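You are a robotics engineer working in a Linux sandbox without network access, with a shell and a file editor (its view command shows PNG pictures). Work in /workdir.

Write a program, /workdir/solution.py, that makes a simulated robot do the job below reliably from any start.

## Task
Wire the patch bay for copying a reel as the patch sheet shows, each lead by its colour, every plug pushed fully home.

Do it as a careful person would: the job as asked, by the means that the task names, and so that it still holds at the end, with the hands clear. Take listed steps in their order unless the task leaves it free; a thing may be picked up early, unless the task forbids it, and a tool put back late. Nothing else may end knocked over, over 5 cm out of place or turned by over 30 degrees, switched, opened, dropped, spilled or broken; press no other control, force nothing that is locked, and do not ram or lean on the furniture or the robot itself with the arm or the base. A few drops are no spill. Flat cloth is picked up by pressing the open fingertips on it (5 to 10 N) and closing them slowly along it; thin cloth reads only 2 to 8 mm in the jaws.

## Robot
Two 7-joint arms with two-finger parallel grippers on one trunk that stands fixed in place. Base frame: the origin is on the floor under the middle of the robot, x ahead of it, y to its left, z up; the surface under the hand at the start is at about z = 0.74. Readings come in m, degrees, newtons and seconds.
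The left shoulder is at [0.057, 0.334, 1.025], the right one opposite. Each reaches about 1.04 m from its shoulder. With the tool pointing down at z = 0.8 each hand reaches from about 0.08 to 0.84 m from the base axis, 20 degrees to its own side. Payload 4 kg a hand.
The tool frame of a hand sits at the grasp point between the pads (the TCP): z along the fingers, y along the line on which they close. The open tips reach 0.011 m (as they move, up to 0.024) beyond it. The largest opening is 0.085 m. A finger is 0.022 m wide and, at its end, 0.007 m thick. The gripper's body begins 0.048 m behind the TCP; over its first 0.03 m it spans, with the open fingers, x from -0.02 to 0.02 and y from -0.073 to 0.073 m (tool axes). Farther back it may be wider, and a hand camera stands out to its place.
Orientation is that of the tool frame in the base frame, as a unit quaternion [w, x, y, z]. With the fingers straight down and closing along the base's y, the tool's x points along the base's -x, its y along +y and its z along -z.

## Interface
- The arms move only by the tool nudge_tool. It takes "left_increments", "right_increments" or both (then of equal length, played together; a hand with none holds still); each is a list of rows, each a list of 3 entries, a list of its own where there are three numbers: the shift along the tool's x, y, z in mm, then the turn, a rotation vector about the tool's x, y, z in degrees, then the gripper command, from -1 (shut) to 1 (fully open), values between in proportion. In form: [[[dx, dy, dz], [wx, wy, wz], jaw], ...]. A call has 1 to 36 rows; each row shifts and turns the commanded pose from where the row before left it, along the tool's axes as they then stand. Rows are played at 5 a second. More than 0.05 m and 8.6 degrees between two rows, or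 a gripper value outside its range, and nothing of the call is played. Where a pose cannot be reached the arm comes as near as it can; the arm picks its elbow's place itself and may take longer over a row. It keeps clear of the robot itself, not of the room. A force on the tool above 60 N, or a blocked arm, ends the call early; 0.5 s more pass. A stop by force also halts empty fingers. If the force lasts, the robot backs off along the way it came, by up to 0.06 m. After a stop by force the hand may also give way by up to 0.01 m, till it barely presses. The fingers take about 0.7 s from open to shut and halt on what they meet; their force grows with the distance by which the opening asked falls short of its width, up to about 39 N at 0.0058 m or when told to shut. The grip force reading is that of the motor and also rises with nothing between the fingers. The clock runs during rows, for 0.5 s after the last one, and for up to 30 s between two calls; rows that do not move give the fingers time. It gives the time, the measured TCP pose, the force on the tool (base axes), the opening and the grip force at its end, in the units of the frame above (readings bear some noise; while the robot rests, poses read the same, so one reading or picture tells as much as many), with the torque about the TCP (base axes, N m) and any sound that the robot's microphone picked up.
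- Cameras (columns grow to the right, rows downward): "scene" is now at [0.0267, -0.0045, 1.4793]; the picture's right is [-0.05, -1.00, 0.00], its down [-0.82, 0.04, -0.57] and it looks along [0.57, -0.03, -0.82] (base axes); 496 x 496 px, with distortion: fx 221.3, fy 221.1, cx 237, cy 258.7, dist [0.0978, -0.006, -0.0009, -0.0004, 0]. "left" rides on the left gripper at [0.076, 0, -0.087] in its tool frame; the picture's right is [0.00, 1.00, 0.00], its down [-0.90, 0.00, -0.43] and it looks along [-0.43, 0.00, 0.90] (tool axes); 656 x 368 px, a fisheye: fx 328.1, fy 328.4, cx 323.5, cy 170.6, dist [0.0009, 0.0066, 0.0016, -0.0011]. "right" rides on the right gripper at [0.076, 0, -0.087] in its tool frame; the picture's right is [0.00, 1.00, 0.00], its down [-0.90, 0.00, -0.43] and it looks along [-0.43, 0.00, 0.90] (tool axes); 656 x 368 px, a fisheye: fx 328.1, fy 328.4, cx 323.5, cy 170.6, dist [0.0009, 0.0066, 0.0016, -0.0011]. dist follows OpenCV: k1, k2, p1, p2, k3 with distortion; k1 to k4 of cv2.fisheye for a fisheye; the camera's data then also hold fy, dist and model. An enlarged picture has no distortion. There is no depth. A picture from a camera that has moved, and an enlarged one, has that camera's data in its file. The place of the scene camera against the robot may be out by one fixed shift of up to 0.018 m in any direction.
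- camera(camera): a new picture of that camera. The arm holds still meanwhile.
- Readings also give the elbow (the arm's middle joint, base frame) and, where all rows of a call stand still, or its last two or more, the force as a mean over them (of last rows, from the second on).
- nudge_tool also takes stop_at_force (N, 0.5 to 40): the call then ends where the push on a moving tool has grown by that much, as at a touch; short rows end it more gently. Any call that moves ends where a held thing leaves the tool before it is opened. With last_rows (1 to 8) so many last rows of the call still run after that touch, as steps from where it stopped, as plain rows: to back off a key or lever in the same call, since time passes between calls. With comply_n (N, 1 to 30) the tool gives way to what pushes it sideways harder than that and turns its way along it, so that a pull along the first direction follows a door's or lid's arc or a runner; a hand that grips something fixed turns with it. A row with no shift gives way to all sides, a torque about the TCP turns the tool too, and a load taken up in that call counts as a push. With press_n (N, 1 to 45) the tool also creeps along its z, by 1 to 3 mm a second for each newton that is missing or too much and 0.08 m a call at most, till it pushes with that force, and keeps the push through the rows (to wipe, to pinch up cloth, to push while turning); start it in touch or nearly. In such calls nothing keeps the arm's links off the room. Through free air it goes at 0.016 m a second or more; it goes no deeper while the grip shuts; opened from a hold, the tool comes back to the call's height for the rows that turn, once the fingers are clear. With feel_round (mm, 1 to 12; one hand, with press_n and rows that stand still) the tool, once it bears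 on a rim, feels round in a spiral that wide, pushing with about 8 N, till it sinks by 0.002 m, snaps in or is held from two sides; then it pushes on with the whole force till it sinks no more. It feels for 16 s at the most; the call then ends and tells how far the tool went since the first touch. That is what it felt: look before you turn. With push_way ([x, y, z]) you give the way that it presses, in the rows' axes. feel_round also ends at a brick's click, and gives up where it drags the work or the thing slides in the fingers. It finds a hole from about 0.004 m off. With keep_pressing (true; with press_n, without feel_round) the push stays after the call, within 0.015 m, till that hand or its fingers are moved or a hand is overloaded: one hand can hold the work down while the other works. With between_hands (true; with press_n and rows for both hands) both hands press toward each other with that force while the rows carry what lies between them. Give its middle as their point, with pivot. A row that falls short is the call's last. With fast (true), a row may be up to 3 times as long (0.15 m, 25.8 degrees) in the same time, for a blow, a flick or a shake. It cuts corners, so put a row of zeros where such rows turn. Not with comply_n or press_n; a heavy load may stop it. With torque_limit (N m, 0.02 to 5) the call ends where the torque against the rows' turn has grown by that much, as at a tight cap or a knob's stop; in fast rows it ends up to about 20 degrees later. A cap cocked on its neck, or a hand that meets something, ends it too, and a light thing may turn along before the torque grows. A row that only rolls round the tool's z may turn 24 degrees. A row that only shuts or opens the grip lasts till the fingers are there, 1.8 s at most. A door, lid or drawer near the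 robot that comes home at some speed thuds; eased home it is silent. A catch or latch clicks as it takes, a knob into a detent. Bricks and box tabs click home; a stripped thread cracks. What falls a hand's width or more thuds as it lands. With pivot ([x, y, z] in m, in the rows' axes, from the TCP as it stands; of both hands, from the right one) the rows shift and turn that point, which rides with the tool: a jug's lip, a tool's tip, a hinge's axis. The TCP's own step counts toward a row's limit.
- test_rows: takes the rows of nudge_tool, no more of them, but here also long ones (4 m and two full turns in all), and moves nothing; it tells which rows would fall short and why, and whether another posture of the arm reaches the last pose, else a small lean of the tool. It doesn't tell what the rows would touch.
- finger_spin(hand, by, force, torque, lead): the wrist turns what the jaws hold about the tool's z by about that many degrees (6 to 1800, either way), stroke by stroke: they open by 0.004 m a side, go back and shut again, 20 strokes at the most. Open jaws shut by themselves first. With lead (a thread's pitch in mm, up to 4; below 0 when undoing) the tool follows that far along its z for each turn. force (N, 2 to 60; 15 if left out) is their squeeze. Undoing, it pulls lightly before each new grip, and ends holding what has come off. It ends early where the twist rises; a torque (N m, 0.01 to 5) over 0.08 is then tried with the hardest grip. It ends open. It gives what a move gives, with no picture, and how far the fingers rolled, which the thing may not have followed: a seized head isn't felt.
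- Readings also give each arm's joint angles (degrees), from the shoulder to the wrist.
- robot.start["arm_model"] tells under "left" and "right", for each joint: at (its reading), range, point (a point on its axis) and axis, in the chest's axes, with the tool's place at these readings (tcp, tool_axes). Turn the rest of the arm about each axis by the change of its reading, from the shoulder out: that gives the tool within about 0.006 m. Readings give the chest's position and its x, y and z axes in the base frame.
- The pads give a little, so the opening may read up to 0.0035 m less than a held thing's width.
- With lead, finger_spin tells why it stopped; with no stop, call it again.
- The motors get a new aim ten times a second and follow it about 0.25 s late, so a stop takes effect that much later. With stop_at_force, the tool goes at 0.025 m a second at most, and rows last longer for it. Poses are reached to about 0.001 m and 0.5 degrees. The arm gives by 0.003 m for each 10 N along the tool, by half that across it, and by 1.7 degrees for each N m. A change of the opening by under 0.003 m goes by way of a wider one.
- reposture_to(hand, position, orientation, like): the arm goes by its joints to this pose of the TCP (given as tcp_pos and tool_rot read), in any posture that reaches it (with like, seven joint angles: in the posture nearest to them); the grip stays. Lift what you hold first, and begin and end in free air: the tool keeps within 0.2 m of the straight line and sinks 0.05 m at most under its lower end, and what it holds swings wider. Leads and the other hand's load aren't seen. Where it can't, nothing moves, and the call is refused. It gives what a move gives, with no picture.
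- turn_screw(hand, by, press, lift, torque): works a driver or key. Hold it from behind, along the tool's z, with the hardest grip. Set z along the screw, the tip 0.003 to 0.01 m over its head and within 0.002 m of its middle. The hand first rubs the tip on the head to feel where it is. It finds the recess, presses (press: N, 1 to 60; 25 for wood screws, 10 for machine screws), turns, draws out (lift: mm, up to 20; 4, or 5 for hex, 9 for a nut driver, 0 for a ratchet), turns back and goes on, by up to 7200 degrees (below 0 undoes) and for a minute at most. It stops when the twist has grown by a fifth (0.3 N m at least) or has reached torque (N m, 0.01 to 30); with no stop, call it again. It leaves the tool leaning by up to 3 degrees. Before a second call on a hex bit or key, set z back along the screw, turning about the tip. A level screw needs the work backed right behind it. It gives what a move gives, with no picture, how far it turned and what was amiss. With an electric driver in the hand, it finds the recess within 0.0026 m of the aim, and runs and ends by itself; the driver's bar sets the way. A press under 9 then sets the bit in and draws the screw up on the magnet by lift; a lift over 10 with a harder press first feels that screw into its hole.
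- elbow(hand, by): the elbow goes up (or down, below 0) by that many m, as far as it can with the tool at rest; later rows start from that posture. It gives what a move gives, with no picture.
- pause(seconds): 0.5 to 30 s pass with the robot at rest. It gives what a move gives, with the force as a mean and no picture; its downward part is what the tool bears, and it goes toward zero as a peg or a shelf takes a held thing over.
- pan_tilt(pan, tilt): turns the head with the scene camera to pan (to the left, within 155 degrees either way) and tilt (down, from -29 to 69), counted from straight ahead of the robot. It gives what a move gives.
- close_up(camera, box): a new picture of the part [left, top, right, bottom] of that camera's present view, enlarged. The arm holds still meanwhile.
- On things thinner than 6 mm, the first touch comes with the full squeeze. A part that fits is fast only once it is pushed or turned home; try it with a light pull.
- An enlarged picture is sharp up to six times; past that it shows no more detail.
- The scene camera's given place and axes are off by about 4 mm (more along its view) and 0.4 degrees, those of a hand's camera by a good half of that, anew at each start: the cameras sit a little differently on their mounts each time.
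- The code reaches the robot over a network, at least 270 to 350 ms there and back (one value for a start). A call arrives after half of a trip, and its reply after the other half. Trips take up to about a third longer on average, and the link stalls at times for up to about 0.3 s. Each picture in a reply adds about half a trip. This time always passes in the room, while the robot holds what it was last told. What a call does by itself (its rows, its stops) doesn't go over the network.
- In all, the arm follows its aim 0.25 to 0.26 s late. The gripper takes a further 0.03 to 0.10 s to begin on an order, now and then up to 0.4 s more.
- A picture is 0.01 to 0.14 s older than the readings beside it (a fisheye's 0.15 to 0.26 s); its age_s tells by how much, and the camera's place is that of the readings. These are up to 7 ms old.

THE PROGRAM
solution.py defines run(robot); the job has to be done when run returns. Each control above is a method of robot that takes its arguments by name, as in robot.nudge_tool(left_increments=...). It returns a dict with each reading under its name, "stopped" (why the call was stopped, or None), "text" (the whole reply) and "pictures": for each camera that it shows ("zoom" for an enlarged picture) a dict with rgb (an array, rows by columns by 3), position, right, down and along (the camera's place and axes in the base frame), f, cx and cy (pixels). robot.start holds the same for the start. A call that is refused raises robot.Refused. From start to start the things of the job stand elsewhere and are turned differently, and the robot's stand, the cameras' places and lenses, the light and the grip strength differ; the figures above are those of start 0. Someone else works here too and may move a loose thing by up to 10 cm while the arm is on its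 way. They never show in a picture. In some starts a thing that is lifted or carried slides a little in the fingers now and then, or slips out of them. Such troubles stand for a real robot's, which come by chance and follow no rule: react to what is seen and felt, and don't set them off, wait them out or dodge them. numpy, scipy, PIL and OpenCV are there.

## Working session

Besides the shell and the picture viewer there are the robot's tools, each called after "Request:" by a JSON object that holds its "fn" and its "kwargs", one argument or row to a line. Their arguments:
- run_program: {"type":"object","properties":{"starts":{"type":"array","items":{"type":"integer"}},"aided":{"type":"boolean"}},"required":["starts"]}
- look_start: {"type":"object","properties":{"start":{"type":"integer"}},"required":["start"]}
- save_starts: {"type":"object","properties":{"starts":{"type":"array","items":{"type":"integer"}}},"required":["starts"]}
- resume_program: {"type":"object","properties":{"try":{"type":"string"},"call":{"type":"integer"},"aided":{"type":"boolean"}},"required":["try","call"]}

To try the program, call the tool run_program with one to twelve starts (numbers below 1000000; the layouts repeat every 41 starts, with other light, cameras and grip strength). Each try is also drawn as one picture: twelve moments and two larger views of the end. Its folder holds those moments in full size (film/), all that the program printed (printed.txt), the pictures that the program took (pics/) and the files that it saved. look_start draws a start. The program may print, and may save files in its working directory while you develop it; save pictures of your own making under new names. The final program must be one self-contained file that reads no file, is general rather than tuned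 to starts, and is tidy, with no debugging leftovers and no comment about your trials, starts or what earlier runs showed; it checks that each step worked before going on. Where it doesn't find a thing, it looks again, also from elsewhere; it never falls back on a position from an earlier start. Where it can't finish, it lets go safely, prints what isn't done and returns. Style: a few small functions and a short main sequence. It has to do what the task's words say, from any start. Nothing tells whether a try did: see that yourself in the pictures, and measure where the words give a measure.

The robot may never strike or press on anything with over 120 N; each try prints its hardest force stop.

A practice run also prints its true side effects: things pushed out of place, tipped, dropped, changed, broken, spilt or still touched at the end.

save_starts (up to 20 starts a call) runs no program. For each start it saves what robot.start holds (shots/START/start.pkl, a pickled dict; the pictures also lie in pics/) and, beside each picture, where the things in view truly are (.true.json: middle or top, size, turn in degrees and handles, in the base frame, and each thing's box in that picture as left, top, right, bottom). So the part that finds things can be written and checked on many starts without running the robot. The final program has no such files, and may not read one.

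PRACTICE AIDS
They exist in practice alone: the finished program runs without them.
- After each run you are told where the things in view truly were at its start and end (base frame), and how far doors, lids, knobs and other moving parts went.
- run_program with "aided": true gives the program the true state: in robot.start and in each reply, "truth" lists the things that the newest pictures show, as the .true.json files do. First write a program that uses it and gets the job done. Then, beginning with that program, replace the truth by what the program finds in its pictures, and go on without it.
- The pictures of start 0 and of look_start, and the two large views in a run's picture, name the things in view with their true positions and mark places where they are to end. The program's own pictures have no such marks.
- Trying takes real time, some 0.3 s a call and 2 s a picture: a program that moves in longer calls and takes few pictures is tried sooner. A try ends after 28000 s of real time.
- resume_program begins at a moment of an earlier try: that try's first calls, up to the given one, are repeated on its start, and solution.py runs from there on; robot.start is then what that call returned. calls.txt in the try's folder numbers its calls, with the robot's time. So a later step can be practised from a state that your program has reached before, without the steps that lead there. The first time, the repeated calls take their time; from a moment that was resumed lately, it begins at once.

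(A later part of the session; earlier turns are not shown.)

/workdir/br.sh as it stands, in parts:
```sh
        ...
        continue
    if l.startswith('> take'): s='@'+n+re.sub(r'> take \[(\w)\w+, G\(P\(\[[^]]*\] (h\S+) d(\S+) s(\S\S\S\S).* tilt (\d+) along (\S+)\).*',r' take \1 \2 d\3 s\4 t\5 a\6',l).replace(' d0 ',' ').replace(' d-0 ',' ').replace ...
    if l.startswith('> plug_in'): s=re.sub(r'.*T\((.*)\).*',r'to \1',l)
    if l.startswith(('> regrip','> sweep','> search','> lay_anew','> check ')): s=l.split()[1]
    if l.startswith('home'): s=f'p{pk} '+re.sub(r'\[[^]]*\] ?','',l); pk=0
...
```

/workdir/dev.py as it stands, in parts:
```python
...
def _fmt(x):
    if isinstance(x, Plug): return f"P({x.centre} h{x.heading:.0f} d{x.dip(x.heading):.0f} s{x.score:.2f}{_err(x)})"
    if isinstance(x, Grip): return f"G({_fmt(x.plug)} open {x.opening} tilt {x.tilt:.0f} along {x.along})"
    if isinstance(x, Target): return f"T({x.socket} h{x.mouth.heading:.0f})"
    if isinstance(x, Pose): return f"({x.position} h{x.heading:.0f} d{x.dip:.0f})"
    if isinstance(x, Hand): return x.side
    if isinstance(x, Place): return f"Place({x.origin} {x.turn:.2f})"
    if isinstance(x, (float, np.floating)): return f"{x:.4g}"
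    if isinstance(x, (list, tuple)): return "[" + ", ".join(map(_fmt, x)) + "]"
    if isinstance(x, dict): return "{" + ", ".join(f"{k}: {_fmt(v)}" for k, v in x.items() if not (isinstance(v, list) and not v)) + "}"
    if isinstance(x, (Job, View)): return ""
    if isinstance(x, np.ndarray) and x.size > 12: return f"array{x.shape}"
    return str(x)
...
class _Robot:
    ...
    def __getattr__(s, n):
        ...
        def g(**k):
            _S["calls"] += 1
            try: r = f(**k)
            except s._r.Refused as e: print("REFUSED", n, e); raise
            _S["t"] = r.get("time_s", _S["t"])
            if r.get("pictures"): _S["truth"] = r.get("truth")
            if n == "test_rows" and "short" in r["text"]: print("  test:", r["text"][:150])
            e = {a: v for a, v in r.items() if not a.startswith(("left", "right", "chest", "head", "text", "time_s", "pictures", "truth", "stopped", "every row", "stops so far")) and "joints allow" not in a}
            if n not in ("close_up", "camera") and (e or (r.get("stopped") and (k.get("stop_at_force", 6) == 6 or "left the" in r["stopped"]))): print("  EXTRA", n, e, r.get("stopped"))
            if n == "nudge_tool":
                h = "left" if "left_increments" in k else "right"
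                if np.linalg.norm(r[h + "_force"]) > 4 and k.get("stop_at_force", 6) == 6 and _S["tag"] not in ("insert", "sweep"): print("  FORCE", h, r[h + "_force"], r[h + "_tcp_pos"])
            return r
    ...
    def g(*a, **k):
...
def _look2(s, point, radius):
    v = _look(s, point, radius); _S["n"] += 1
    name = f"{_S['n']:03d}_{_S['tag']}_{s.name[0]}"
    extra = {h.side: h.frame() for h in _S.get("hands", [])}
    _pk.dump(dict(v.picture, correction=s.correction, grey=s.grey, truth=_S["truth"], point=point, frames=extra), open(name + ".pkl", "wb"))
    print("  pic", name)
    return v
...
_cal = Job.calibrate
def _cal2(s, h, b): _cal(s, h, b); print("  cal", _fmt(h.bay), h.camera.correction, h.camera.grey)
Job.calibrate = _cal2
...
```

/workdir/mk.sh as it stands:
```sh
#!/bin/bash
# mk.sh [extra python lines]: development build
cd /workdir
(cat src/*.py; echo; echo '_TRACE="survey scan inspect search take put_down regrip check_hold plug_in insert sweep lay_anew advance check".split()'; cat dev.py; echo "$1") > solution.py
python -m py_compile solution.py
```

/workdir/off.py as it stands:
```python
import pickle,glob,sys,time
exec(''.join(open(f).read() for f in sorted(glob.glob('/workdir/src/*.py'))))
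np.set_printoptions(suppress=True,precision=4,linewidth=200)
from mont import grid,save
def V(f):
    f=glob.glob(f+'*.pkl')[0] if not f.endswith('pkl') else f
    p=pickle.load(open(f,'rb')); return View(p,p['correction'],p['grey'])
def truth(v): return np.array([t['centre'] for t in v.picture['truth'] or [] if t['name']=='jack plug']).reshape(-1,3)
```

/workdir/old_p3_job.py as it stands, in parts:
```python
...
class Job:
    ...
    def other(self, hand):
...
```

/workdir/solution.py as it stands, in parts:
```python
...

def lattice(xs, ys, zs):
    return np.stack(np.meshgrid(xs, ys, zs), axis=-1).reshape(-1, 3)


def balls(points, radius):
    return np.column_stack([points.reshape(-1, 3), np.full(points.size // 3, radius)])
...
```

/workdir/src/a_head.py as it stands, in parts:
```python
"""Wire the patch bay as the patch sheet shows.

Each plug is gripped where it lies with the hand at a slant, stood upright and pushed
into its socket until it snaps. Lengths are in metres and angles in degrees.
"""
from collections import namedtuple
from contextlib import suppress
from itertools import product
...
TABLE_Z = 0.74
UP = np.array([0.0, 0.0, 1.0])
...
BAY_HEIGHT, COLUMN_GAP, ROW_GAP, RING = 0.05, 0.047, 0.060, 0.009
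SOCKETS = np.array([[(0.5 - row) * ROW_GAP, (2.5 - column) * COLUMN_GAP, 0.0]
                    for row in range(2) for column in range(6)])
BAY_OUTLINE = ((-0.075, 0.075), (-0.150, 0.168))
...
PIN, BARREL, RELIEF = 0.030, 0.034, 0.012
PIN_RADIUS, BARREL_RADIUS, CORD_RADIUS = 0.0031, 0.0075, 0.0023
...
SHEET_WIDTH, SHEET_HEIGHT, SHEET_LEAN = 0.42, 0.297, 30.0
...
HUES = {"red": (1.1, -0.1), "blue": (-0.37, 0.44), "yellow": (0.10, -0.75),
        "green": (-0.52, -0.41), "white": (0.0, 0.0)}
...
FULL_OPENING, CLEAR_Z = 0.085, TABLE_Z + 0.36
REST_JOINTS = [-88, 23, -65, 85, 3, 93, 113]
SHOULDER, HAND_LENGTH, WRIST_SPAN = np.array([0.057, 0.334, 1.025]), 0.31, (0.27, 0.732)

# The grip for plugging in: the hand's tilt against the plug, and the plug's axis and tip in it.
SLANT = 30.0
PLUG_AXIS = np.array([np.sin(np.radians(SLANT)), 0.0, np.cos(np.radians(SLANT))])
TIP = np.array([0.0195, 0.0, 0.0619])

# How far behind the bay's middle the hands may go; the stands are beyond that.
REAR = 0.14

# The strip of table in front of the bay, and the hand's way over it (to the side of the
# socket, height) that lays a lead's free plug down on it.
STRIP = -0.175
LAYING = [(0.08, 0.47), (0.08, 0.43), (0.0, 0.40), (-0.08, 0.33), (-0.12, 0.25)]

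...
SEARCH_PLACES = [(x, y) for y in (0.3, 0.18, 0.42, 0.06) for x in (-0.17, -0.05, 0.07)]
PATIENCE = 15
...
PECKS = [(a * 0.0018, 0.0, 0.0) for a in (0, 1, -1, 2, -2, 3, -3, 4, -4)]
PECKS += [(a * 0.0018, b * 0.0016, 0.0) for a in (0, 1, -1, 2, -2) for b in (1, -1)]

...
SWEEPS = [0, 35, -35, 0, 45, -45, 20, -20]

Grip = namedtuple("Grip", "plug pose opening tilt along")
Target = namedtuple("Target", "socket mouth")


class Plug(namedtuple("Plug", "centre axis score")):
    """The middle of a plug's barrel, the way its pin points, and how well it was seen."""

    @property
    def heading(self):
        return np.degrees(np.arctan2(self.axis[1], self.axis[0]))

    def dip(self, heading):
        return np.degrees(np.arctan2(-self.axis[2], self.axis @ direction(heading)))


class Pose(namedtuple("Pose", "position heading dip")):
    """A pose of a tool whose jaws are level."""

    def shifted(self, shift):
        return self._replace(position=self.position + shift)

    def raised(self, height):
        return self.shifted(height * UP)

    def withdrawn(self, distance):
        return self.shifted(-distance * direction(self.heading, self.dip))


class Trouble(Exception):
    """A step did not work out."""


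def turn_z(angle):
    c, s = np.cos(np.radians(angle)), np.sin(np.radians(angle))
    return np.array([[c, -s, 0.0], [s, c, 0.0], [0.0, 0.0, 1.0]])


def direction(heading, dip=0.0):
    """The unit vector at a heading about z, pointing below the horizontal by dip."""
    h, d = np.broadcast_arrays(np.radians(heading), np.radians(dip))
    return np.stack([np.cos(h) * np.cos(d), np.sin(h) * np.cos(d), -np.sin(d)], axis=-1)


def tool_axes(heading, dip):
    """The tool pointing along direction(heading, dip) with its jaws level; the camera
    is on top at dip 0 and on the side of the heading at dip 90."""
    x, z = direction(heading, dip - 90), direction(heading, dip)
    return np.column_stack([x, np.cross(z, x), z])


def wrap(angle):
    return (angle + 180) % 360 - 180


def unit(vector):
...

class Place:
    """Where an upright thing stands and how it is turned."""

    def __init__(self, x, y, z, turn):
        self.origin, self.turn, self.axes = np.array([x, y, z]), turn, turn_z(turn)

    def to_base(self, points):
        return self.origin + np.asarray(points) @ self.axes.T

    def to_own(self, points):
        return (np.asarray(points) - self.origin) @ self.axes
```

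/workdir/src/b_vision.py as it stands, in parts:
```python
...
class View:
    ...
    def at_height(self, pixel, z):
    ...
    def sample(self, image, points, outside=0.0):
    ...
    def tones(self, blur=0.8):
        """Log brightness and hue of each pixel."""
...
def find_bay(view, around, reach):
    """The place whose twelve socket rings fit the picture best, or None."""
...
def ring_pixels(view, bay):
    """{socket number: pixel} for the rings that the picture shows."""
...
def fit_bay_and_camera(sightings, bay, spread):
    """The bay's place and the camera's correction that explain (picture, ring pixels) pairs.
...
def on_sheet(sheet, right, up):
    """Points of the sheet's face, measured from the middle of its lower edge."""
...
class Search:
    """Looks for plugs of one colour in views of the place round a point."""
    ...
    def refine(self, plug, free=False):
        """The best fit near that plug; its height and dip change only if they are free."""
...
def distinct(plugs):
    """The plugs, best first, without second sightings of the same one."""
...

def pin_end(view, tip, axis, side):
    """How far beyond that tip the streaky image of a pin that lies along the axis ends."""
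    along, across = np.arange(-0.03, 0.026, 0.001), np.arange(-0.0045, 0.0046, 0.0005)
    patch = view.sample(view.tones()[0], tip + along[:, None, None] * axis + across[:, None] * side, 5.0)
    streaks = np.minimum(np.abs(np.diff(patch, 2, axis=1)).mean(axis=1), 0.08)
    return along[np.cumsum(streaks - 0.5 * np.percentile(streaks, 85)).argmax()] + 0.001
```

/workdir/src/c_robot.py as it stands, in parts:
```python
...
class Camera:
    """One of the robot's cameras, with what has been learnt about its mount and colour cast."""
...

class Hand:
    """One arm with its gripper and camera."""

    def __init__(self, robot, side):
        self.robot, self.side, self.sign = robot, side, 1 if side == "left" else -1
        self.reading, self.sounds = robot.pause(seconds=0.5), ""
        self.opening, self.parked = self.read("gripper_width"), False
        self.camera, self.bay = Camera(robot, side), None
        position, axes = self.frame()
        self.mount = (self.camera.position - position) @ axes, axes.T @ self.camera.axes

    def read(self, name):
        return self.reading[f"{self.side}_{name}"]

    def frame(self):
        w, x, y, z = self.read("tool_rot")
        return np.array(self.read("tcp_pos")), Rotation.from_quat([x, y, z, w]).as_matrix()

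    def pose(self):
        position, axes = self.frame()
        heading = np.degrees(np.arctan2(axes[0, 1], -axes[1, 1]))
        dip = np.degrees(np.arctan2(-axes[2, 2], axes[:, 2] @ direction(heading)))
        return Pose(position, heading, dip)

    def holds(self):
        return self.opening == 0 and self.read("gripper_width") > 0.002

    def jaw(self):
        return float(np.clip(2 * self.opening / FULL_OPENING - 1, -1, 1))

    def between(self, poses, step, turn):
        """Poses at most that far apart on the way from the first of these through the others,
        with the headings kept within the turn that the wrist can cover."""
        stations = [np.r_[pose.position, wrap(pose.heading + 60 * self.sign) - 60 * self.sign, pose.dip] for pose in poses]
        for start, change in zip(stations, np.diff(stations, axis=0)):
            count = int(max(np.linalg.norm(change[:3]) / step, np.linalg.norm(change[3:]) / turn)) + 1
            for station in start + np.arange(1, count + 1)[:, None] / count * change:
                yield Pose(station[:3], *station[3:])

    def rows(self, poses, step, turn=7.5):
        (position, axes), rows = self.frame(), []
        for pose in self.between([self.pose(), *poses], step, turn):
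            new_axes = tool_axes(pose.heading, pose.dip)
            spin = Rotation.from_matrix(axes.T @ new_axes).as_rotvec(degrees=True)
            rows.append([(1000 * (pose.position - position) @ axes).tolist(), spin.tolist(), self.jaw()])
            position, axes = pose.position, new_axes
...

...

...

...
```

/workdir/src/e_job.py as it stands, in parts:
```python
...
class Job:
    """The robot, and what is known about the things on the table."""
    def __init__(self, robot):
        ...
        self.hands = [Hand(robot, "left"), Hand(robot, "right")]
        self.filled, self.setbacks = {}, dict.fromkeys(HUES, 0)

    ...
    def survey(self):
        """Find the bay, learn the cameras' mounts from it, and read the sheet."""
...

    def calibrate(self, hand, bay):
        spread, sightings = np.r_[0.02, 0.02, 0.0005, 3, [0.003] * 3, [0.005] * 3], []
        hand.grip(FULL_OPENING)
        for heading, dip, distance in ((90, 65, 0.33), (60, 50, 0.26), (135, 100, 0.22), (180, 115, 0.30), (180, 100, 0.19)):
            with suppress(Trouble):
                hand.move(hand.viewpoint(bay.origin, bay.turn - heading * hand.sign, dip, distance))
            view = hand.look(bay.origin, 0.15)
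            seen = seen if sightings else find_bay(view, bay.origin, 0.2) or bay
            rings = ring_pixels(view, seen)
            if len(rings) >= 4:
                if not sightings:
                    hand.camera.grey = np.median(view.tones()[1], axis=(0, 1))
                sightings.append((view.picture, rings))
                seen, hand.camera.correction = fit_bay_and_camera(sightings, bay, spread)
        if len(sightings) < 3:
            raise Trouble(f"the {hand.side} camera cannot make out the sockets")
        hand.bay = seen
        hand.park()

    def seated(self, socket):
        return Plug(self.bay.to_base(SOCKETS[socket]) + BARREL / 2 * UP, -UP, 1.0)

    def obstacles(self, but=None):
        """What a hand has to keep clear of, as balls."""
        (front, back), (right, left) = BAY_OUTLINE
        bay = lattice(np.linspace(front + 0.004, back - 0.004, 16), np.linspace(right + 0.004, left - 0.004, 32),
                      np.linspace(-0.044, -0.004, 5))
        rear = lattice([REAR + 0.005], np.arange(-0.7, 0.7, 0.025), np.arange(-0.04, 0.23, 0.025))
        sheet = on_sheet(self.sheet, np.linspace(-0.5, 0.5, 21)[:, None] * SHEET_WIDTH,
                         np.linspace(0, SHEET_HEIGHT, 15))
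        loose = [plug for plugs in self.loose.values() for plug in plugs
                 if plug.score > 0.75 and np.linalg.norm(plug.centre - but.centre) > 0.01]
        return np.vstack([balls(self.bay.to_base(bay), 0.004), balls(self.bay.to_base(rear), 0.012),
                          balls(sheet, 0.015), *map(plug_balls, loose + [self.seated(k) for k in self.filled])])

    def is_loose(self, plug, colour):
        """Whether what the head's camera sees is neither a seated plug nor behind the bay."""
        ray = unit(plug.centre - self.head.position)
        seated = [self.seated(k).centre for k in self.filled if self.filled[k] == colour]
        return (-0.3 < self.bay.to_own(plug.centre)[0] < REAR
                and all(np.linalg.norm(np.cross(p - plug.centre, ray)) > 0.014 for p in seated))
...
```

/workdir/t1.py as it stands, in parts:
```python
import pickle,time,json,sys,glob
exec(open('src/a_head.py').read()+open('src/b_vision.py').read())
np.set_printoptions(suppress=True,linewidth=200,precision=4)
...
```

View /workdir/v/a.png

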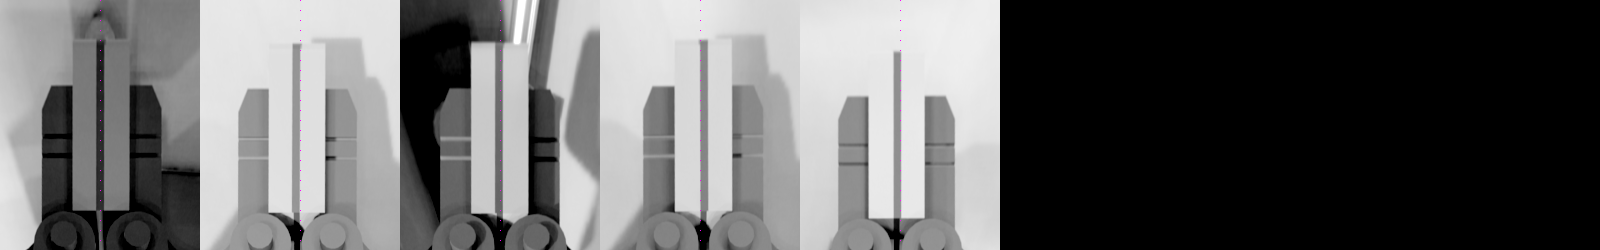

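```bash
cd /workdir && mkdir -p old21 && cp src/*.py old21/ && python - <<'E'
import re
p='src/a_head.py'; s=open(p).read()
s=s[s.index('from collections'):]
s='''"""Wire the patch bay as the patch sheet shows.

A lead's first plug is gripped at a slant and pushed into the far row, while its second plug
is laid down in front of the bay. That one is gripped from above and pushed into the near row
with the hand almost level. Lengths are in metres and angles in degrees.
"""
'''+s
s=s.replace('''# The grip for plugging in: the hand's tilt against the plug, and the plug's axis and tip in it.
SLANT = 30.0
PLUG_AXIS = np.array([np.sin(np.radians(SLANT)), 0.0, np.cos(np.radians(SLANT))])
TIP = np.array([0.0195, 0.0, 0.0619])
''','''# The hand's tilts against a plug, below zero with the camera on the side of the cord. The slant
# suits every socket, the steep ones only the near row.
SLANT, STEEP = 30, (-78, -68, -58)

# Where, from the barrel's middle, a plug can be gripped: on the barrel, the pin or the strain relief.
ON_BARREL, ON_PIN, ON_RELIEF = 0.0, 0.035, -0.031
''')
s=s.replace("LAYING = [(0.08, 0.47), (0.08, 0.43), (0.0, 0.40), (-0.08, 0.33), (-0.12, 0.25)]","LAYING = [(0.14, 0.47), (0.14, 0.43), (0.07, 0.40), (0.0, 0.33), (-0.02, 0.25)]")
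s=s.replace('''Grip = namedtuple("Grip", "plug pose opening tilt along")
Target = namedtuple("Target", "socket mouth")
''','''Target = namedtuple("Target", "socket heading")
''')
a=s.index('class Plug('); b=s.index('class Trouble')
s=s[:a]+'''class Plug(namedtuple("Plug", "centre axis score")):
    """The middle of a plug's barrel, the way its pin points, and how well it was seen."""

    @property
    def heading(self):
        return np.degrees(np.arctan2(self.axis[1], self.axis[0]))

    @property
    def dip(self):
        return np.degrees(np.arcsin(-self.axis[2]))

    @property
    def tip(self):
        return self.centre + (BARREL / 2 + PIN) * self.axis


class Pose(namedtuple("Pose", "position heading dip bank", defaults=[0.0])):
    """A pose of the tool. It points along direction(heading, dip), with the camera on top at
    dip 0 and on the side of the heading at dip 90, and is then banked about the heading."""

    LEVEL = np.array([[0, 0, 1], [0, -1, 0], [1, 0, 0]])

    @classmethod
    def of(cls, position, axes):
        heading, bank, dip = Rotation.from_matrix(axes @ cls.LEVEL).as_euler("ZXY", degrees=True)
        return cls(position, heading, dip, bank)

    @property
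    def axes(self):
        turn = Rotation.from_euler("ZXY", [self.heading, self.bank, self.dip], degrees=True)
        return turn.as_matrix() @ self.LEVEL

    def shifted(self, shift):
        return self._replace(position=self.position + shift)

    def raised(self, height):
        return self.shifted(height * UP)

    def withdrawn(self, distance):
        return self.shifted(-distance * self.axes[:, 2])


'''+s[b:]
a=s.index('def tool_axes'); b=s.index('def wrap')
s=s[:a]+s[b:]
open(p,'w').write(s.rstrip('\n')+'\n')

p='src/b_vision.py'; s=open(p).read()
s='\n\n'+s[:s.index('def pin_end')]+'''def slit_offset(view, pose):
    """How far along the tool's y the dark slit between the shut pads shows."""
    across = np.arange(-0.005, 0.005, 0.0001)
    points = pose.position + lattice([0.011], across, np.linspace(0.0, 0.016, 9)) @ pose.axes.T
    profile = view.sample(view.tones()[0], points).reshape(len(across), -1).mean(axis=1)
    darkness = np.convolve(profile, np.repeat([1, -1, 1], [7, 14, 7]), "valid")
    return across[darkness.argmax() + 14] - 0.00005
'''
open(p,'w').write(s)
E
cat > src/d_plan.py <<'E'


# ---------------------------------------------------------------- grips

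class Hold(namedtuple("Hold", "tilt tip")):
    """How a plug lies in the hand: the hand's tilt against it, and its tip in the tool's axes."""

    @classmethod
    def usual(cls, tilt, along=ON_BARREL):
        """The hold near the pads' ends that the fingertips get when they touch the table."""
        sin, cos, sign = abs(np.sin(np.radians(tilt))), np.cos(np.radians(tilt)), np.sign(tilt)
        ahead = 0.024 * cos + 0.011 * sin - 0.010 - along + BARREL / 2 + PIN
        below = 0.024 * sin + 0.011 * abs(cos) - BARREL_RADIUS
        return cls(tilt, np.array([sign * (ahead * sin - below * cos), 0.0, ahead * cos + below * sin]))

    def pose(self, point, heading, dip, bank=0.0):
        """The hand's pose when the tip is at the point and the pin along direction(heading, dip)."""
        if self.tilt < 0:
            heading, dip = heading + 180, 180 - dip
        pose = Pose(point, heading, dip + self.tilt, bank)
        return pose.shifted(-pose.axes @ self.tip)


class Grip(namedtuple("Grip", "plug tilt along bank opening aside")):
    """A way to set the open fingers round a plug."""

    @property
    def hold(self):
        return Hold.usual(self.tilt, self.along)

    @property
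    def pose(self):
        pose = self.hold.pose(self.plug.tip, self.plug.heading, self.plug.dip, self.bank)
        return pose.shifted(self.aside * pose.axes[:, 1])


def plug_balls(plug):
    """A plug and the start of its cord as balls (x, y, z, radius)."""
    parts = [(a, BARREL_RADIUS) for a in np.linspace(-0.013, 0.013, 7)]
    parts += [(BARREL / 2 + a, PIN_RADIUS) for a in np.linspace(0.004, PIN - 0.003, 6)]
    parts += [(-BARREL / 2 - a, 0.004 if a < RELIEF else CORD_RADIUS) for a in np.arange(0.004, 0.03, 0.005)]
    along, radius = np.array(parts).T
    return np.column_stack([plug.centre + along[:, None] * plug.axis, radius])


def balls(points, radius):
    return np.column_stack([points.reshape(-1, 3), np.full(points.size // 3, radius)])


def clearance(pose, opening, obstacles):
    """The least distance between the hand and the balls."""
    pad = opening / 2
    boxes = np.array([[-0.011, pad, -0.013, 0.011, pad + 0.007, 0.024],      # pad
                      [-0.009, pad, -0.013, 0.009, pad + 0.013, 0.014],      # finger
                      [-0.015, pad, -0.024, 0.015, pad + 0.024, -0.012],     # knuckle
                      [-0.020, pad, -0.035, 0.020, pad + 0.036, -0.024],     # links
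                      [-0.020, 0.0, -0.100, 0.020, 0.072, -0.035],           # body
                      [-0.055, 0.0, -0.122, 0.000, 0.020, -0.085],           # connector
                      [0.000, 0.0, -0.170, 0.100, 0.046, -0.084],            # cameras
                      [-0.048, 0.0, -0.360, 0.048, 0.048, -0.100]])          # wrist
    own = (obstacles[:, :3] - pose.position) @ pose.axes
    own[:, 1] = np.abs(own[:, 1])
    outside = np.maximum(boxes[:, None, :3] - own, own - boxes[:, None, 3:])
    return (np.linalg.norm(np.maximum(outside, 0), axis=2) - obstacles[:, 3]).min()


def roomiest_grip(plug, tilt, along, bank, obstacles):
    """The room for the hand, and the grip, with the opening and shift that leave the most."""
    obstacles = np.vstack([obstacles, plug_balls(plug)])
    jaws = [(0.022, 0.0)] + list(product([0.020] if along == ON_BARREL else [0.020, 0.015], (0.0, 0.001, -0.001)))
    if along != ON_BARREL:
        jaws += [(0.020, 0.004), (0.020, -0.004)]
    grips = [Grip(plug, tilt, along, bank, opening, aside) for opening, aside in jaws]
    return max(((min(clearance(grip.pose, grip.opening, obstacles), 0.003), grip) for grip in grips),
               key=lambda option: round(option[0], 4))


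def over(pose):
    """A pose well above this one, and nearer to the robot if this one is far off."""
    return pose.shifted([min(0.66 - pose.position[0], 0.0), 0.0, 0.13])
E
python - <<'E'
p='/workdir/src/a_head.py'; s=open(p).read()
s=s.replace('''class Place:''','''def lattice(xs, ys, zs):
    return np.stack(np.meshgrid(xs, ys, zs), axis=-1).reshape(-1, 3)


class Place:''')
open(p,'w').write(s)
p='/workdir/src/c_robot.py'; s=open(p).read()
a=s.index('class Hand:')
s=s[:a]+'''class Hand:
    """One arm with its gripper and camera."""

    def __init__(self, robot, side):
        self.robot, self.side, self.sign = robot, side, 1 if side == "left" else -1
        self.reading, self.sounds = robot.pause(seconds=0.5), ""
        self.opening, self.parked = self.read("gripper_width"), False
        self.camera, self.bay, self.hold, self.offset = Camera(robot, side), None, None, 0.0
        pose = self.pose()
        self.mount = (self.camera.position - pose.position) @ pose.axes, pose.axes.T @ self.camera.axes

    def read(self, name):
        return self.reading[f"{self.side}_{name}"]

    def pose(self):
        """The pose of the point midway between the pads."""
        w, x, y, z = self.read("tool_rot")
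        axes = Rotation.from_quat([x, y, z, w]).as_matrix()
        return Pose.of(self.read("tcp_pos") + self.offset * axes[:, 1], axes)

    def height(self):
        return self.pose().position[2]

    def holds(self):
        return self.opening == 0 and self.read("gripper_width") > 0.002

    def jaw(self):
        return float(np.clip(2 * self.opening / FULL_OPENING - 1, -1, 1))

    def between(self, poses, step, turn):
        """Poses at most that far apart on the way from the first of these through the others,
        with the headings kept within the turn that the wrist can cover."""
        middle = -40 * self.sign
        stations = [np.r_[pose.position, middle + wrap(pose.heading - middle), pose.dip, pose.bank] for pose in poses]
        for start, change in zip(stations, np.diff(stations, axis=0)):
            count = int(max(np.linalg.norm(change[:3]) / step, np.abs(change[3:]).sum() / turn)) + 1
            for station in start + np.arange(1, count + 1)[:, None] / count * change:
                yield Pose(station[:3], *station[3:])

    def rows(self, poses, step, turn=8.4):
        last, rows = self.pose(), []
        for pose in self.between([last, *poses], step, turn):
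            axes = last.axes
            spin = Rotation.from_matrix(axes.T @ pose.axes).as_rotvec(degrees=True)
            rows.append([(1000 * (pose.position - last.position) @ axes).tolist(), spin.tolist(), self.jaw()])
            last = pose
        return rows

    def spans(self, *poses):
        """Whether, all along the way, the wrist is neither too near to the shoulder nor too far from it."""
        shoulder = SHOULDER * [1, self.sign, 1]
        return all(WRIST_SPAN[0] < np.linalg.norm(pose.withdrawn(HAND_LENGTH).position - shoulder) < WRIST_SPAN[1]
                   for pose in (poses[0], *self.between(poses, 0.1, 30)))

    def reaches(self, *poses):
        rows = {f"{self.side}_increments": self.rows(poses, 0.3, 90)}
        with suppress(self.robot.Refused):
            return self.spans(*poses) and "short" not in self.robot.test_rows(**rows)["text"]
        return False

    def play(self, rows, **stops):
        """Play the rows; tells whether they were stopped."""
        self.parked = False
        for first in range(0, len(rows), 36):
            self.reading = self.robot.nudge_tool(**{f"{self.side}_increments": rows[first:first + 36]}, **stops)
            self.sounds += self.reading.get("heard") or ""
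            if self.reading["stopped"]:
                return True
        return False

    def move(self, *poses, step=0.04, **stops):
        """Go through free air by way of the poses."""
        stopped = self.play(self.rows(poses, step), **stops)
        if stopped or np.linalg.norm(self.pose().position - poses[-1].position) > 0.015:
            raise Trouble(f"the {self.side} hand did not get where it was sent")

    def carry(self, *poses):
        """Move slowly, and stop if a cord catches on something."""
        self.move(*poses, stop_at_force=6)

    def settle(self, pose):
        """Go to a pose near by and take out what error is left."""
        for _ in range(3):
            self.play(self.rows([pose], 0.02))
            if np.linalg.norm((self.pose().position - pose.position) * [1, 1, 0.5]) < 0.0005:
                break

    def press(self, rise, force):
        """Go up or down slowly until the push has grown by that force."""
        self.play(self.rows([self.pose().raised(rise)], 0.002), stop_at_force=force)

    def nudge(self, shift):
        self.play(self.rows([self.pose().shifted(shift)], 0.005))

    def grip(self, opening):
        """Set the jaws; gives the opening that they reach."""
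        self.opening = opening
        self.play([[[0, 0, 0], [0, 0, 0], self.jaw()]])
        return self.read("gripper_width")

    def look(self, point, radius):
        pose, (place, axes) = self.pose(), self.mount
        self.camera.position, self.camera.axes = pose.position + pose.axes @ place, pose.axes @ axes
        return self.camera.look(point, radius)

    def viewpoint(self, point, heading, dip, distance):
        """The pose at which the camera faces the point from that distance."""
        pose, (place, axes) = Pose(point, heading, dip), self.mount
        return pose.shifted(-pose.axes @ (place + distance * axes[:, 2]))

    def park(self):
        """Go up and out to the side, where the head's camera sees past the arm."""
        if self.parked:
            return
        (x, y, z), heading, dip, _ = self.pose()
        self.opening = max(self.opening, 0.03)
        self.play(self.rows([Pose(np.array([min(x, 0.47), y, max(z, CLEAR_Z)]), heading, max(dip, 70))], 0.04))
        rest = Pose(np.array([0.35, 0.5 * self.sign, CLEAR_Z]), -90 * self.sign, 70)
        x, y, z, w = Rotation.from_matrix(rest.axes).as_quat()
        for _ in range(2):
            try:
                self.reading = self.robot.reposture_to(hand=self.side, position=rest.position.tolist(),
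                                                       orientation=[w, x, y, z], like=REST_JOINTS)
                break
            except self.robot.Refused:
                self.play(self.rows([rest], 0.04))
        self.parked = True
'''
open(p,'w').write(s)
E
cat > exp.py <<'E'
def run(robot):
    np.set_printoptions(suppress=True,precision=3)
    L,R=Hand(robot,"left"),Hand(robot,"right")
    L.park(); R.park()
    f=open("log.txt","w")
    for bx in (0.555,0.705):
        L.move(Pose(np.array([bx-0.17,0.1,0.9]),-65,102))
        for y in (0.177,0.08,-0.02,-0.12,-0.26):
            out=f"{bx} {y:6}"
            for tilt in (-78,-68,-58):
                hold=Hold.usual(tilt); out+=f"  t{tilt} "
                for h in (-60,-45,-30,-15,0,15,30):
                    m=hold.pose(np.array([bx-0.03,y,0.79]),h+180,90)
                    mid=Pose(np.array([bx-0.135,y,0.92]),h,60)
                    way=[mid,m.raised(0.075),m.raised(-0.03),m.raised(-0.03).withdrawn(0.04)]
                    t=robot.test_rows(left_increments=L.rows(way,0.3,90))["text"]
                    out+=("+" if "short" not in t else "-") if L.spans(*way) else ("o" if "short" not in t else ".")
                    if "short" in t and h==0 and tilt==-78: f.write("   "+t[:200].replace("\n"," ")+"\n")
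            f.write(out+"\n"); f.flush()
    for x,y,h,tilt in ((0.525,0.177,-30,-58),(0.525,0.0,-20,-68),(0.675,0.0,-20,-78),(0.675,-0.26,-20,-78)):
        L.park()
        m=Hold.usual(tilt).pose(np.array([x,y,0.79]),h+180,90).raised(0.075)
        try: L.move(Pose(np.array([x-0.14,0.1,1.0]),-65,102),Pose(np.array([x-0.105,y,0.92]),h,60),m)
        except Trouble as e: f.write(str(e))
        f.write(f"{x,y,h,tilt} {L.pose()} {L.read('joint angles')} {L.read('elbow')}\n"); robot.camera(camera="scene")
    L.park()
E
(cat src/[a-d]*.py; cat exp.py) > solution.py; python -m py_compile solution.py
```

```text
(no output)
```

Request:
{"fn": "run_program", "kwargs": {
  "starts": [27],
  "aided": true
}}

```text
start 27: the program ran to its end; ended at 182 s after 238 calls; force stops 0; side effects: none; picture: runs/022_start27/film.png
truly, at the start (base frame, m): patch lead middle [0.675, 0.254, 0.743]; jack plug middle [0.619, 0.136, 0.747], turned 149.0 degrees; jack plug middle [0.661, 0.124, 0.747], turned 93.0 degrees; patch lead middle [0.554, -0.25, 0.743]; jack plug middle [0.514, -0.125, 0.747], turned 67.0 degrees; jack plug middle [0.558, -0.119, 0.747], turned 169.0 degrees; patch lead middle [0.547, 0.125, 0.743]; jack plug middle [0.515, -0.002, 0.747], turned 141.0 degrees; jack plug middle [0.558, -0.005, 0.747], turned 158.0 degrees; patch lead middle [0.714, -0.492, 0.743]; jack plug middle [0.692, -0.362, 0.747], turned 166.0 degrees; jack plug middle [0.736, -0.362, 0.747], turned 87.0 degrees; patch lead middle [0.761, 0.267, 0.743]; jack plug middle [0.756, 0.136, 0.747], turned 90.0 degrees; jack plug middle [0.8, 0.142, 0.747], turned 171.0 degrees
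truly, at the end (base frame, m): patch lead middle [0.675, 0.254, 0.743]; jack plug middle [0.619, 0.136, 0.747], turned 149.0 degrees; jack plug middle [0.661, 0.124, 0.747], turned 93.0 degrees; patch lead middle [0.554, -0.25, 0.743]; jack plug middle [0.514, -0.125, 0.747], turned 67.0 degrees; jack plug middle [0.558, -0.119, 0.747], turned 169.0 degrees; patch lead middle [0.547, 0.125, 0.743]; jack plug middle [0.515, -0.002, 0.747], turned 141.0 degrees; jack plug middle [0.558, -0.005, 0.747], turned 158.0 degrees; patch lead middle [0.714, -0.492, 0.743]; jack plug middle [0.692, -0.362, 0.747], turned 166.0 degrees; jack plug middle [0.736, -0.362, 0.747], turned 87.0 degrees; patch lead middle [0.761, 0.267, 0.743]; jack plug middle [0.756, 0.136, 0.747], turned 90.0 degrees; jack plug middle [0.8, 0.142, 0.747], turned 171.0 degrees
```

```bash
cd /workdir && cut -c1-260 runs/022_start27/log.txt
```

```text
   left hand would fall short: row 3, 4, 5 (row 3: joint 4 at its end (1 is at the shoulder); short by 0.049 m and 28.0 degrees; no clear posture reaches the last pose from here; it does with the tool tu
0.555  0.177  t-78 +o...-+  t-68 +o...-+  t-58 +o...++
0.555   0.08  t-78 +o..+++  t-68 +o..+++  t-58 +o.o+++
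0.555  -0.02  t-78 +++++++  t-68 +oo++++  t-58 +++++++
0.555  -0.12  t-78 +++++++  t-68 +++++++  t-58 +++++++
0.555  -0.26  t-78 ++++++.  t-68 ++++++.  t-58 ++++++.
0.705  0.177  t-78 +++++++  t-68 +++++++  t-58 +++++++
0.705   0.08  t-78 +++++++  t-68 +++++++  t-58 +++++++
0.705  -0.02  t-78 +++++++  t-68 +++++++  t-58 +++++++
0.705  -0.12  t-78 +++++++  t-68 +++++++  t-58 +++++++
0.705  -0.26  t-78 +++++..  t-68 +++++..  t-58 +++++..
the left hand did not get where it was sent(0.525, 0.177, -30, -58) Pose(position=array([0.486, 0.184, 0.925]), heading=np.float64(-30.32251235598897), dip=np.float64(38.58601891785844), bank=np.float64(0.0657147174735655)) [-35.7, 31.6, -56.6, 144.9, -11.0, -
(0.525, 0.0, -20, -68) Pose(position=array([0.505, 0.006, 0.921]), heading=np.float64(-20.358334620565067), dip=np.float64(21.98363780907254), bank=np.float64(-0.30563029863548863)) [39.5, 40.8, -16.3, 136.9, 144.8, 70.9, -168.9] [0.2744, 0.1615, 1.3425]
(0.675, 0.0, -20, -78) Pose(position=array([0.658, 0.007, 0.921]), heading=np.float64(-20.287480340483985), dip=np.float64(11.925540342655632), bank=np.float64(-0.15574114432660655)) [78.3, 77.0, 70.8, 120.5, 1.8, -57.9, -70.3] [0.1541, -0.071, 1.1146]
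(0.675, -0.26, -20, -78) Pose(position=array([ 0.655, -0.255,  0.917]), heading=np.float64(-20.248638883580682), dip=np.float64(11.898509445912092), bank=np.float64(0.10323931161811677)) [91.1, 91.1, 86.0, 80.0, 40.8, -12.0, -129.9] [0.0651, -0.0914, 1.0083]
```

View /workdir/runs/022_start27/film.png

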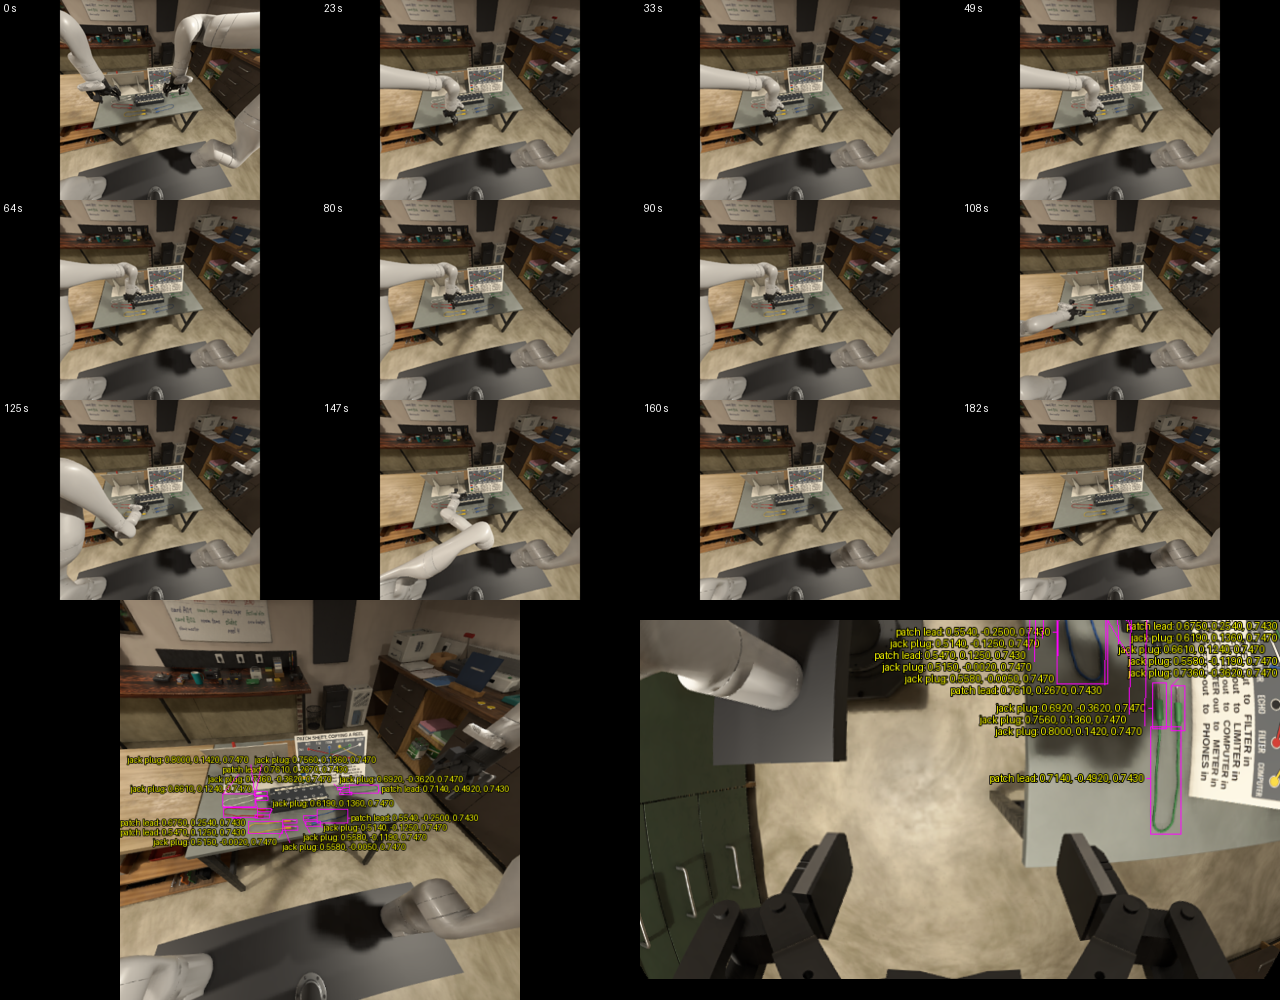

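```bash
cd /workdir && python - <<'E'
p='src/a_head.py'; s=open(p).read()
s=s.replace("(0.27, 0.732)","(0.30, 0.732)")
s=s.replace('''# The strip of table in front of the bay, and the hand's way over it (to the side of the
# socket, height) that lays a lead's free plug down on it.''','''# The strip of table in front of the bay, and the way over it (to the side of the socket,
# height) on which a hanging lead lays its lower plug down.''')
s=s.replace("LAYING = [(0.14, 0.47), (0.14, 0.43), (0.07, 0.40), (0.0, 0.33), (-0.02, 0.25)]","LAYING = [(0.15, 0.46), (0.15, 0.42), (0.08, 0.39), (0.01, 0.32), (-0.01, 0.24)]")
s=s.replace("PECKS += [(a * 0.0018, b * 0.0016, 0.0) for a in (0, 1, -1, 2, -2) for b in (1, -1)]","PECKS[3:3] = [(0.0, 0.0015, 0.0), (0.0, -0.0015, 0.0)]")
open(p,'w').write(s)
old=open('src/e_job.py').read()
head=old[:old.index('    def calibrate')].replace('''        self.filled, self.setbacks = {}, dict.fromkeys(HUES, 0)''','''        self.filled, self.setbacks, self.misses = {}, dict.fromkeys(HUES, 0), []''')
new=head+'''    def calibrate(self, hand, bay):
        """Learn how the hand's camera is mounted, and where it sees the bay and the fingers."""
        spread, sightings = np.r_[0.02, 0.02, 1e-5, 3, [0.003] * 3, [0.005] * 3], []
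        point = bay.to_base([-0.02, 0.07 * hand.sign, 0.0])
        hand.grip(FULL_OPENING)
        for heading, dip, distance in ((90, 65, 0.33), (10, 45, 0.25), (70, 60, 0.23), (180, 115, 0.28), (180, 115, 0.20)):
            with suppress(Trouble):
                hand.move(hand.viewpoint(point, bay.turn - heading * hand.sign, dip, distance))
            view = hand.look(point, 0.15)
            seen = seen if sightings else find_bay(view, bay.origin, 0.2) or bay
            rings = ring_pixels(view, seen)
            if len(rings) >= 4:
                if not sightings:
                    hand.camera.grey = np.median(view.tones()[1], axis=(0, 1))
                sightings.append((view.picture, rings))
                seen, hand.camera.correction = fit_bay_and_camera(sightings, bay, spread)
        if len(sightings) < 3:
            raise Trouble(f"the {hand.side} camera cannot make out the sockets")
        hand.grip(0.0)
        hand.bay, hand.offset = seen, slit_offset(hand.look(hand.pose().position, 0.03), hand.pose())
        hand.park()

    def seated(self, socket):
        return Plug(self.bay.to_base(SOCKETS[socket]) + BARREL / 2 * UP, -UP, 1.0)

    def empty_sockets(self, colour):
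        return [socket for socket in self.wiring[colour] if socket not in self.filled]

    def anchor(self, colour):
        """The socket that holds one plug of that lead, or None."""
        return next((socket for socket in self.wiring[colour] if socket in self.filled), None)

    def is_loose(self, plug, colour):
        """Whether what the head's camera sees is neither a seated plug nor behind the bay."""
        ray = unit(plug.centre - self.head.position)
        seated = [self.seated(k).centre for k in self.filled if self.filled[k] == colour]
        return (-0.3 < self.bay.to_own(plug.centre)[0] < REAR
                and all(np.linalg.norm(np.cross(p - plug.centre, ray)) > 0.014 for p in seated))

    def scan(self):
        """Note where the head's camera sees loose plugs."""
        self.park()
        self.loose = {colour: [] for colour in HUES}
        for y in (0.0, 0.33, -0.33):
            point = self.bay.to_base([-0.07, y, -BAY_HEIGHT])
            view = self.head.look(point, 0.22)
            for colour in HUES:
                plugs = Search([view], colour, point).plugs([self.level], [0], 0.4)
                self.loose[colour] = distinct(self.loose[colour] + [p for p in plugs if self.is_loose(p, colour)])

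    def inspect(self, point):
        """Look at what lies round that point from two places, and note the plugs there."""
        x, y, _ = self.bay.to_own(point)
        below = self.bay.to_base([min(x + 0.03, REAR - 0.1), y, -BAY_HEIGHT])
        hand = max(self.hands, key=lambda hand: hand.sign * below[1])
        self.park(but=hand)
        hand.opening, views = FULL_OPENING, []
        for shift in (0.0, -0.09):
            pose = hand.viewpoint(np.r_[np.clip(below[0], 0.42, 0.68) + shift, below[1:]], -90 * hand.sign, 65, 0.31)
            with suppress(Trouble):
                hand.move(*([pose.raised(0.1)] if hand.parked else []), pose)
            views.append(hand.look(point, 0.09))
        seen = {}
        for colour in HUES:
            search, seen[colour] = Search(views, colour, point), []
            for plug in search.plugs(self.level + np.arange(0, 0.11, 0.004), [-25, 0, 25, 50, 75], 0.55):
                if plug.centre[2] < self.level + 0.003:
                    plug = search.refine(Plug(np.r_[plug.centre[:2], self.level], direction(plug.heading), 0))
                if plug.score > 0.65 and all(np.linalg.norm(self.seated(k).centre - plug.centre) > 0.014
                                             for k in self.filled):
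                    seen[colour].append(plug)
            afar = [plug for plug in self.loose[colour] if np.linalg.norm(plug.centre - point) > 0.06]
            self.loose[colour] = distinct(seen[colour] + afar)
        return seen

    def fixtures(self):
        """The bay, its plugs, the sheet and what stands behind them, as balls."""
        (front, back), (right, left) = BAY_OUTLINE
        bay = lattice(np.linspace(front + 0.004, back - 0.004, 16), np.linspace(right + 0.004, left - 0.004, 32),
                      np.linspace(-0.044, -0.004, 5))
        rear = lattice([REAR + 0.005], np.arange(-0.7, 0.7, 0.025), np.arange(-0.04, 0.23, 0.025))
        sheet = on_sheet(self.sheet, np.linspace(-0.5, 0.5, 21)[:, None] * SHEET_WIDTH,
                         np.linspace(0, SHEET_HEIGHT, 15))
        return np.vstack([balls(self.bay.to_base(bay), 0.004), balls(self.bay.to_base(rear), 0.012),
                          balls(sheet, 0.015), *(plug_balls(self.seated(k)) for k in self.filled)])

    def grips(self, plug, ways):
        """The grips of those (tilt, along) that a hand can take, as (cost, hand, grip). Each costs
        more the tighter it is among loose plugs, and the more often it has failed."""
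        fixtures = self.fixtures()
        others = [other for plugs in self.loose.values() for other in plugs
                  if other.score > 0.75 and np.linalg.norm(other.centre - plug.centre) > 0.01]
        obstacles = np.vstack([fixtures, *map(plug_balls, others)])
        for rank, (tilt, along) in enumerate(ways):
            for hand, bank in product(self.hands, (0, 7, -7) if plug.dip == 0 else (0,)):
                grip = Grip(plug, tilt, along, bank, 0.022, 0.0)
                slant_suits = plug.dip == 0 and abs(wrap(plug.heading + 90 * hand.sign)) < 80
                if (slant_suits if tilt == SLANT else 45 < grip.pose.dip < 135) and hand.spans(over(grip.pose), grip.pose):
                    room, grip = roomiest(grip, obstacles)
                    misses = sum(np.linalg.norm(grip.pose.position - miss) < 0.008 for miss in self.misses)
                    cost = (0.2 * rank + abs(bank) / 5 + 400 * (0.003 - room) + 20 * (room < 0.0005) + 3 * misses
                            + 2 * (1 - plug.score) + plug.centre[0] - hand.sign * plug.centre[1])
                    if clearance(grip.pose, grip.opening, fixtures) > 0.001:
                        yield cost, hand, grip

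    def mouth(self, hand, hold, target):
        """The pose that holds the pin's tip at the mouth of the socket."""
        return hold.pose(hand.bay.to_base(SOCKETS[target.socket]), target.heading, 90)

    def targets(self, hand, hold, socket, but=None):
        """The best sides from which the hand can push a plug into the socket, past the other plugs."""
        obstacles = np.vstack([np.zeros((1, 4)), *(plug_balls(self.seated(k)) for k in self.filled if k != but)])
        options = []
        for turn in range(-35, 36, 10):
            target = Target(socket, self.bay.turn + 180 - turn * hand.sign)
            mouth = self.mouth(hand, hold, target)
            room = min(clearance(mouth.raised(-PIN), 0.024, obstacles), 0.01)
            if room > 0.001 and hand.spans(mouth.raised(0.075), mouth.raised(-PIN)):
                options.append((abs(turn - 4) / 20000 - room, target))
        return [target for _, target in sorted(options)[:3:2]]

    def nearest_way(self, hand, start, way):
        """The way on from the start, shifted to the hand's side as far as its reach demands."""
        for shift in np.arange(0.0, 0.2, 0.03):
            shifted = [pose.shifted([0.0, shift * hand.sign, 0.0]) for pose in way]
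            if hand.spans(*start, *shifted):
                break
        return shifted

    def way_to_lay(self, hand, hold, start, socket):
        """The poses that lift a lead by the held plug and lay its other plug down on the strip."""
        heading, dip = (-85, 0) if hold.tilt == SLANT else (-160, 30)
        heading = self.bay.turn + heading * hand.sign
        ahead = 0.08 * direction(heading) + (BARREL / 2 + PIN) * direction(heading, dip)
        way = self.nearest_way(hand, [], [
            hold.pose(self.bay.to_base([STRIP, SOCKETS[socket][1] + aside * hand.sign, height - BAY_HEIGHT]) + ahead,
                      heading, dip) for aside, height in LAYING])
        return [over(start), way[0].shifted([0.0, start.position[1] - way[0].position[1], 0.0]), *way]

    def way_to_socket(self, hand, hold, start, target, loose):
        """The poses that stand the held plug upright over its socket; a lead that is loose at its
        other end is laid out first."""
        way = self.way_to_lay(hand, hold, start, target.socket) if loose else [start.raised(0.1)]
        front = self.bay.to_base([STRIP + 0.03, SOCKETS[target.socket][1], 0.09])
        way += self.nearest_way(hand, way[-1:], [hold.pose(front, target.heading, 90 if hold.tilt == SLANT else 40)])
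        return way + [self.mouth(hand, hold, target).raised(0.075)]

    def options(self, colour, plugs):
        """What a hand might do with one of the plugs, as (cost, hand, grip, socket); with no
        socket, the plug is only moved to a better place."""
        (far, near), loose = self.wiring[colour], self.anchor(colour) is None
        for plug in plugs:
            upright = np.clip(80 - plug.dip, 50, 110)
            kinds = [(far, 0, [(SLANT, ON_BARREL)]),
                     (near, 2 * loose, [(tilt, ON_BARREL) for tilt in ((SLANT, *STEEP) if loose else (*STEEP, SLANT))]),
                     (None, 6, list(product((upright, -upright), (ON_BARREL, ON_PIN, ON_RELIEF))))]
            for socket, extra, ways in kinds:
                if socket not in self.filled:
                    yield from ((cost + extra, hand, grip, socket) for cost, hand, grip in self.grips(plug, ways)
                                if socket is None or cost < 20)

    def plan(self, colour, plugs, limit):
        """The cheapest (hand, grip, target) under the limit that the arm can carry out, or None."""
        options = sorted(self.options(colour, plugs), key=lambda option: option[0])
        print("  options", [(round(c, 1), h.side[0], g.tilt, g.along, g.bank, k) for c, h, g, k in options[:12]])
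        for cost, hand, grip, socket in options:
            way = [over(grip.pose), grip.pose]
            targets = [None] if socket is None else self.targets(hand, grip.hold, socket)
            if cost < limit and targets and hand.reaches(*way):
                for target in targets:
                    if target is None or hand.reaches(
                            *way, *self.way_to_socket(hand, grip.hold, grip.pose, target, self.anchor(colour) is None),
                            self.mouth(hand, grip.hold, target).raised(-PIN)):
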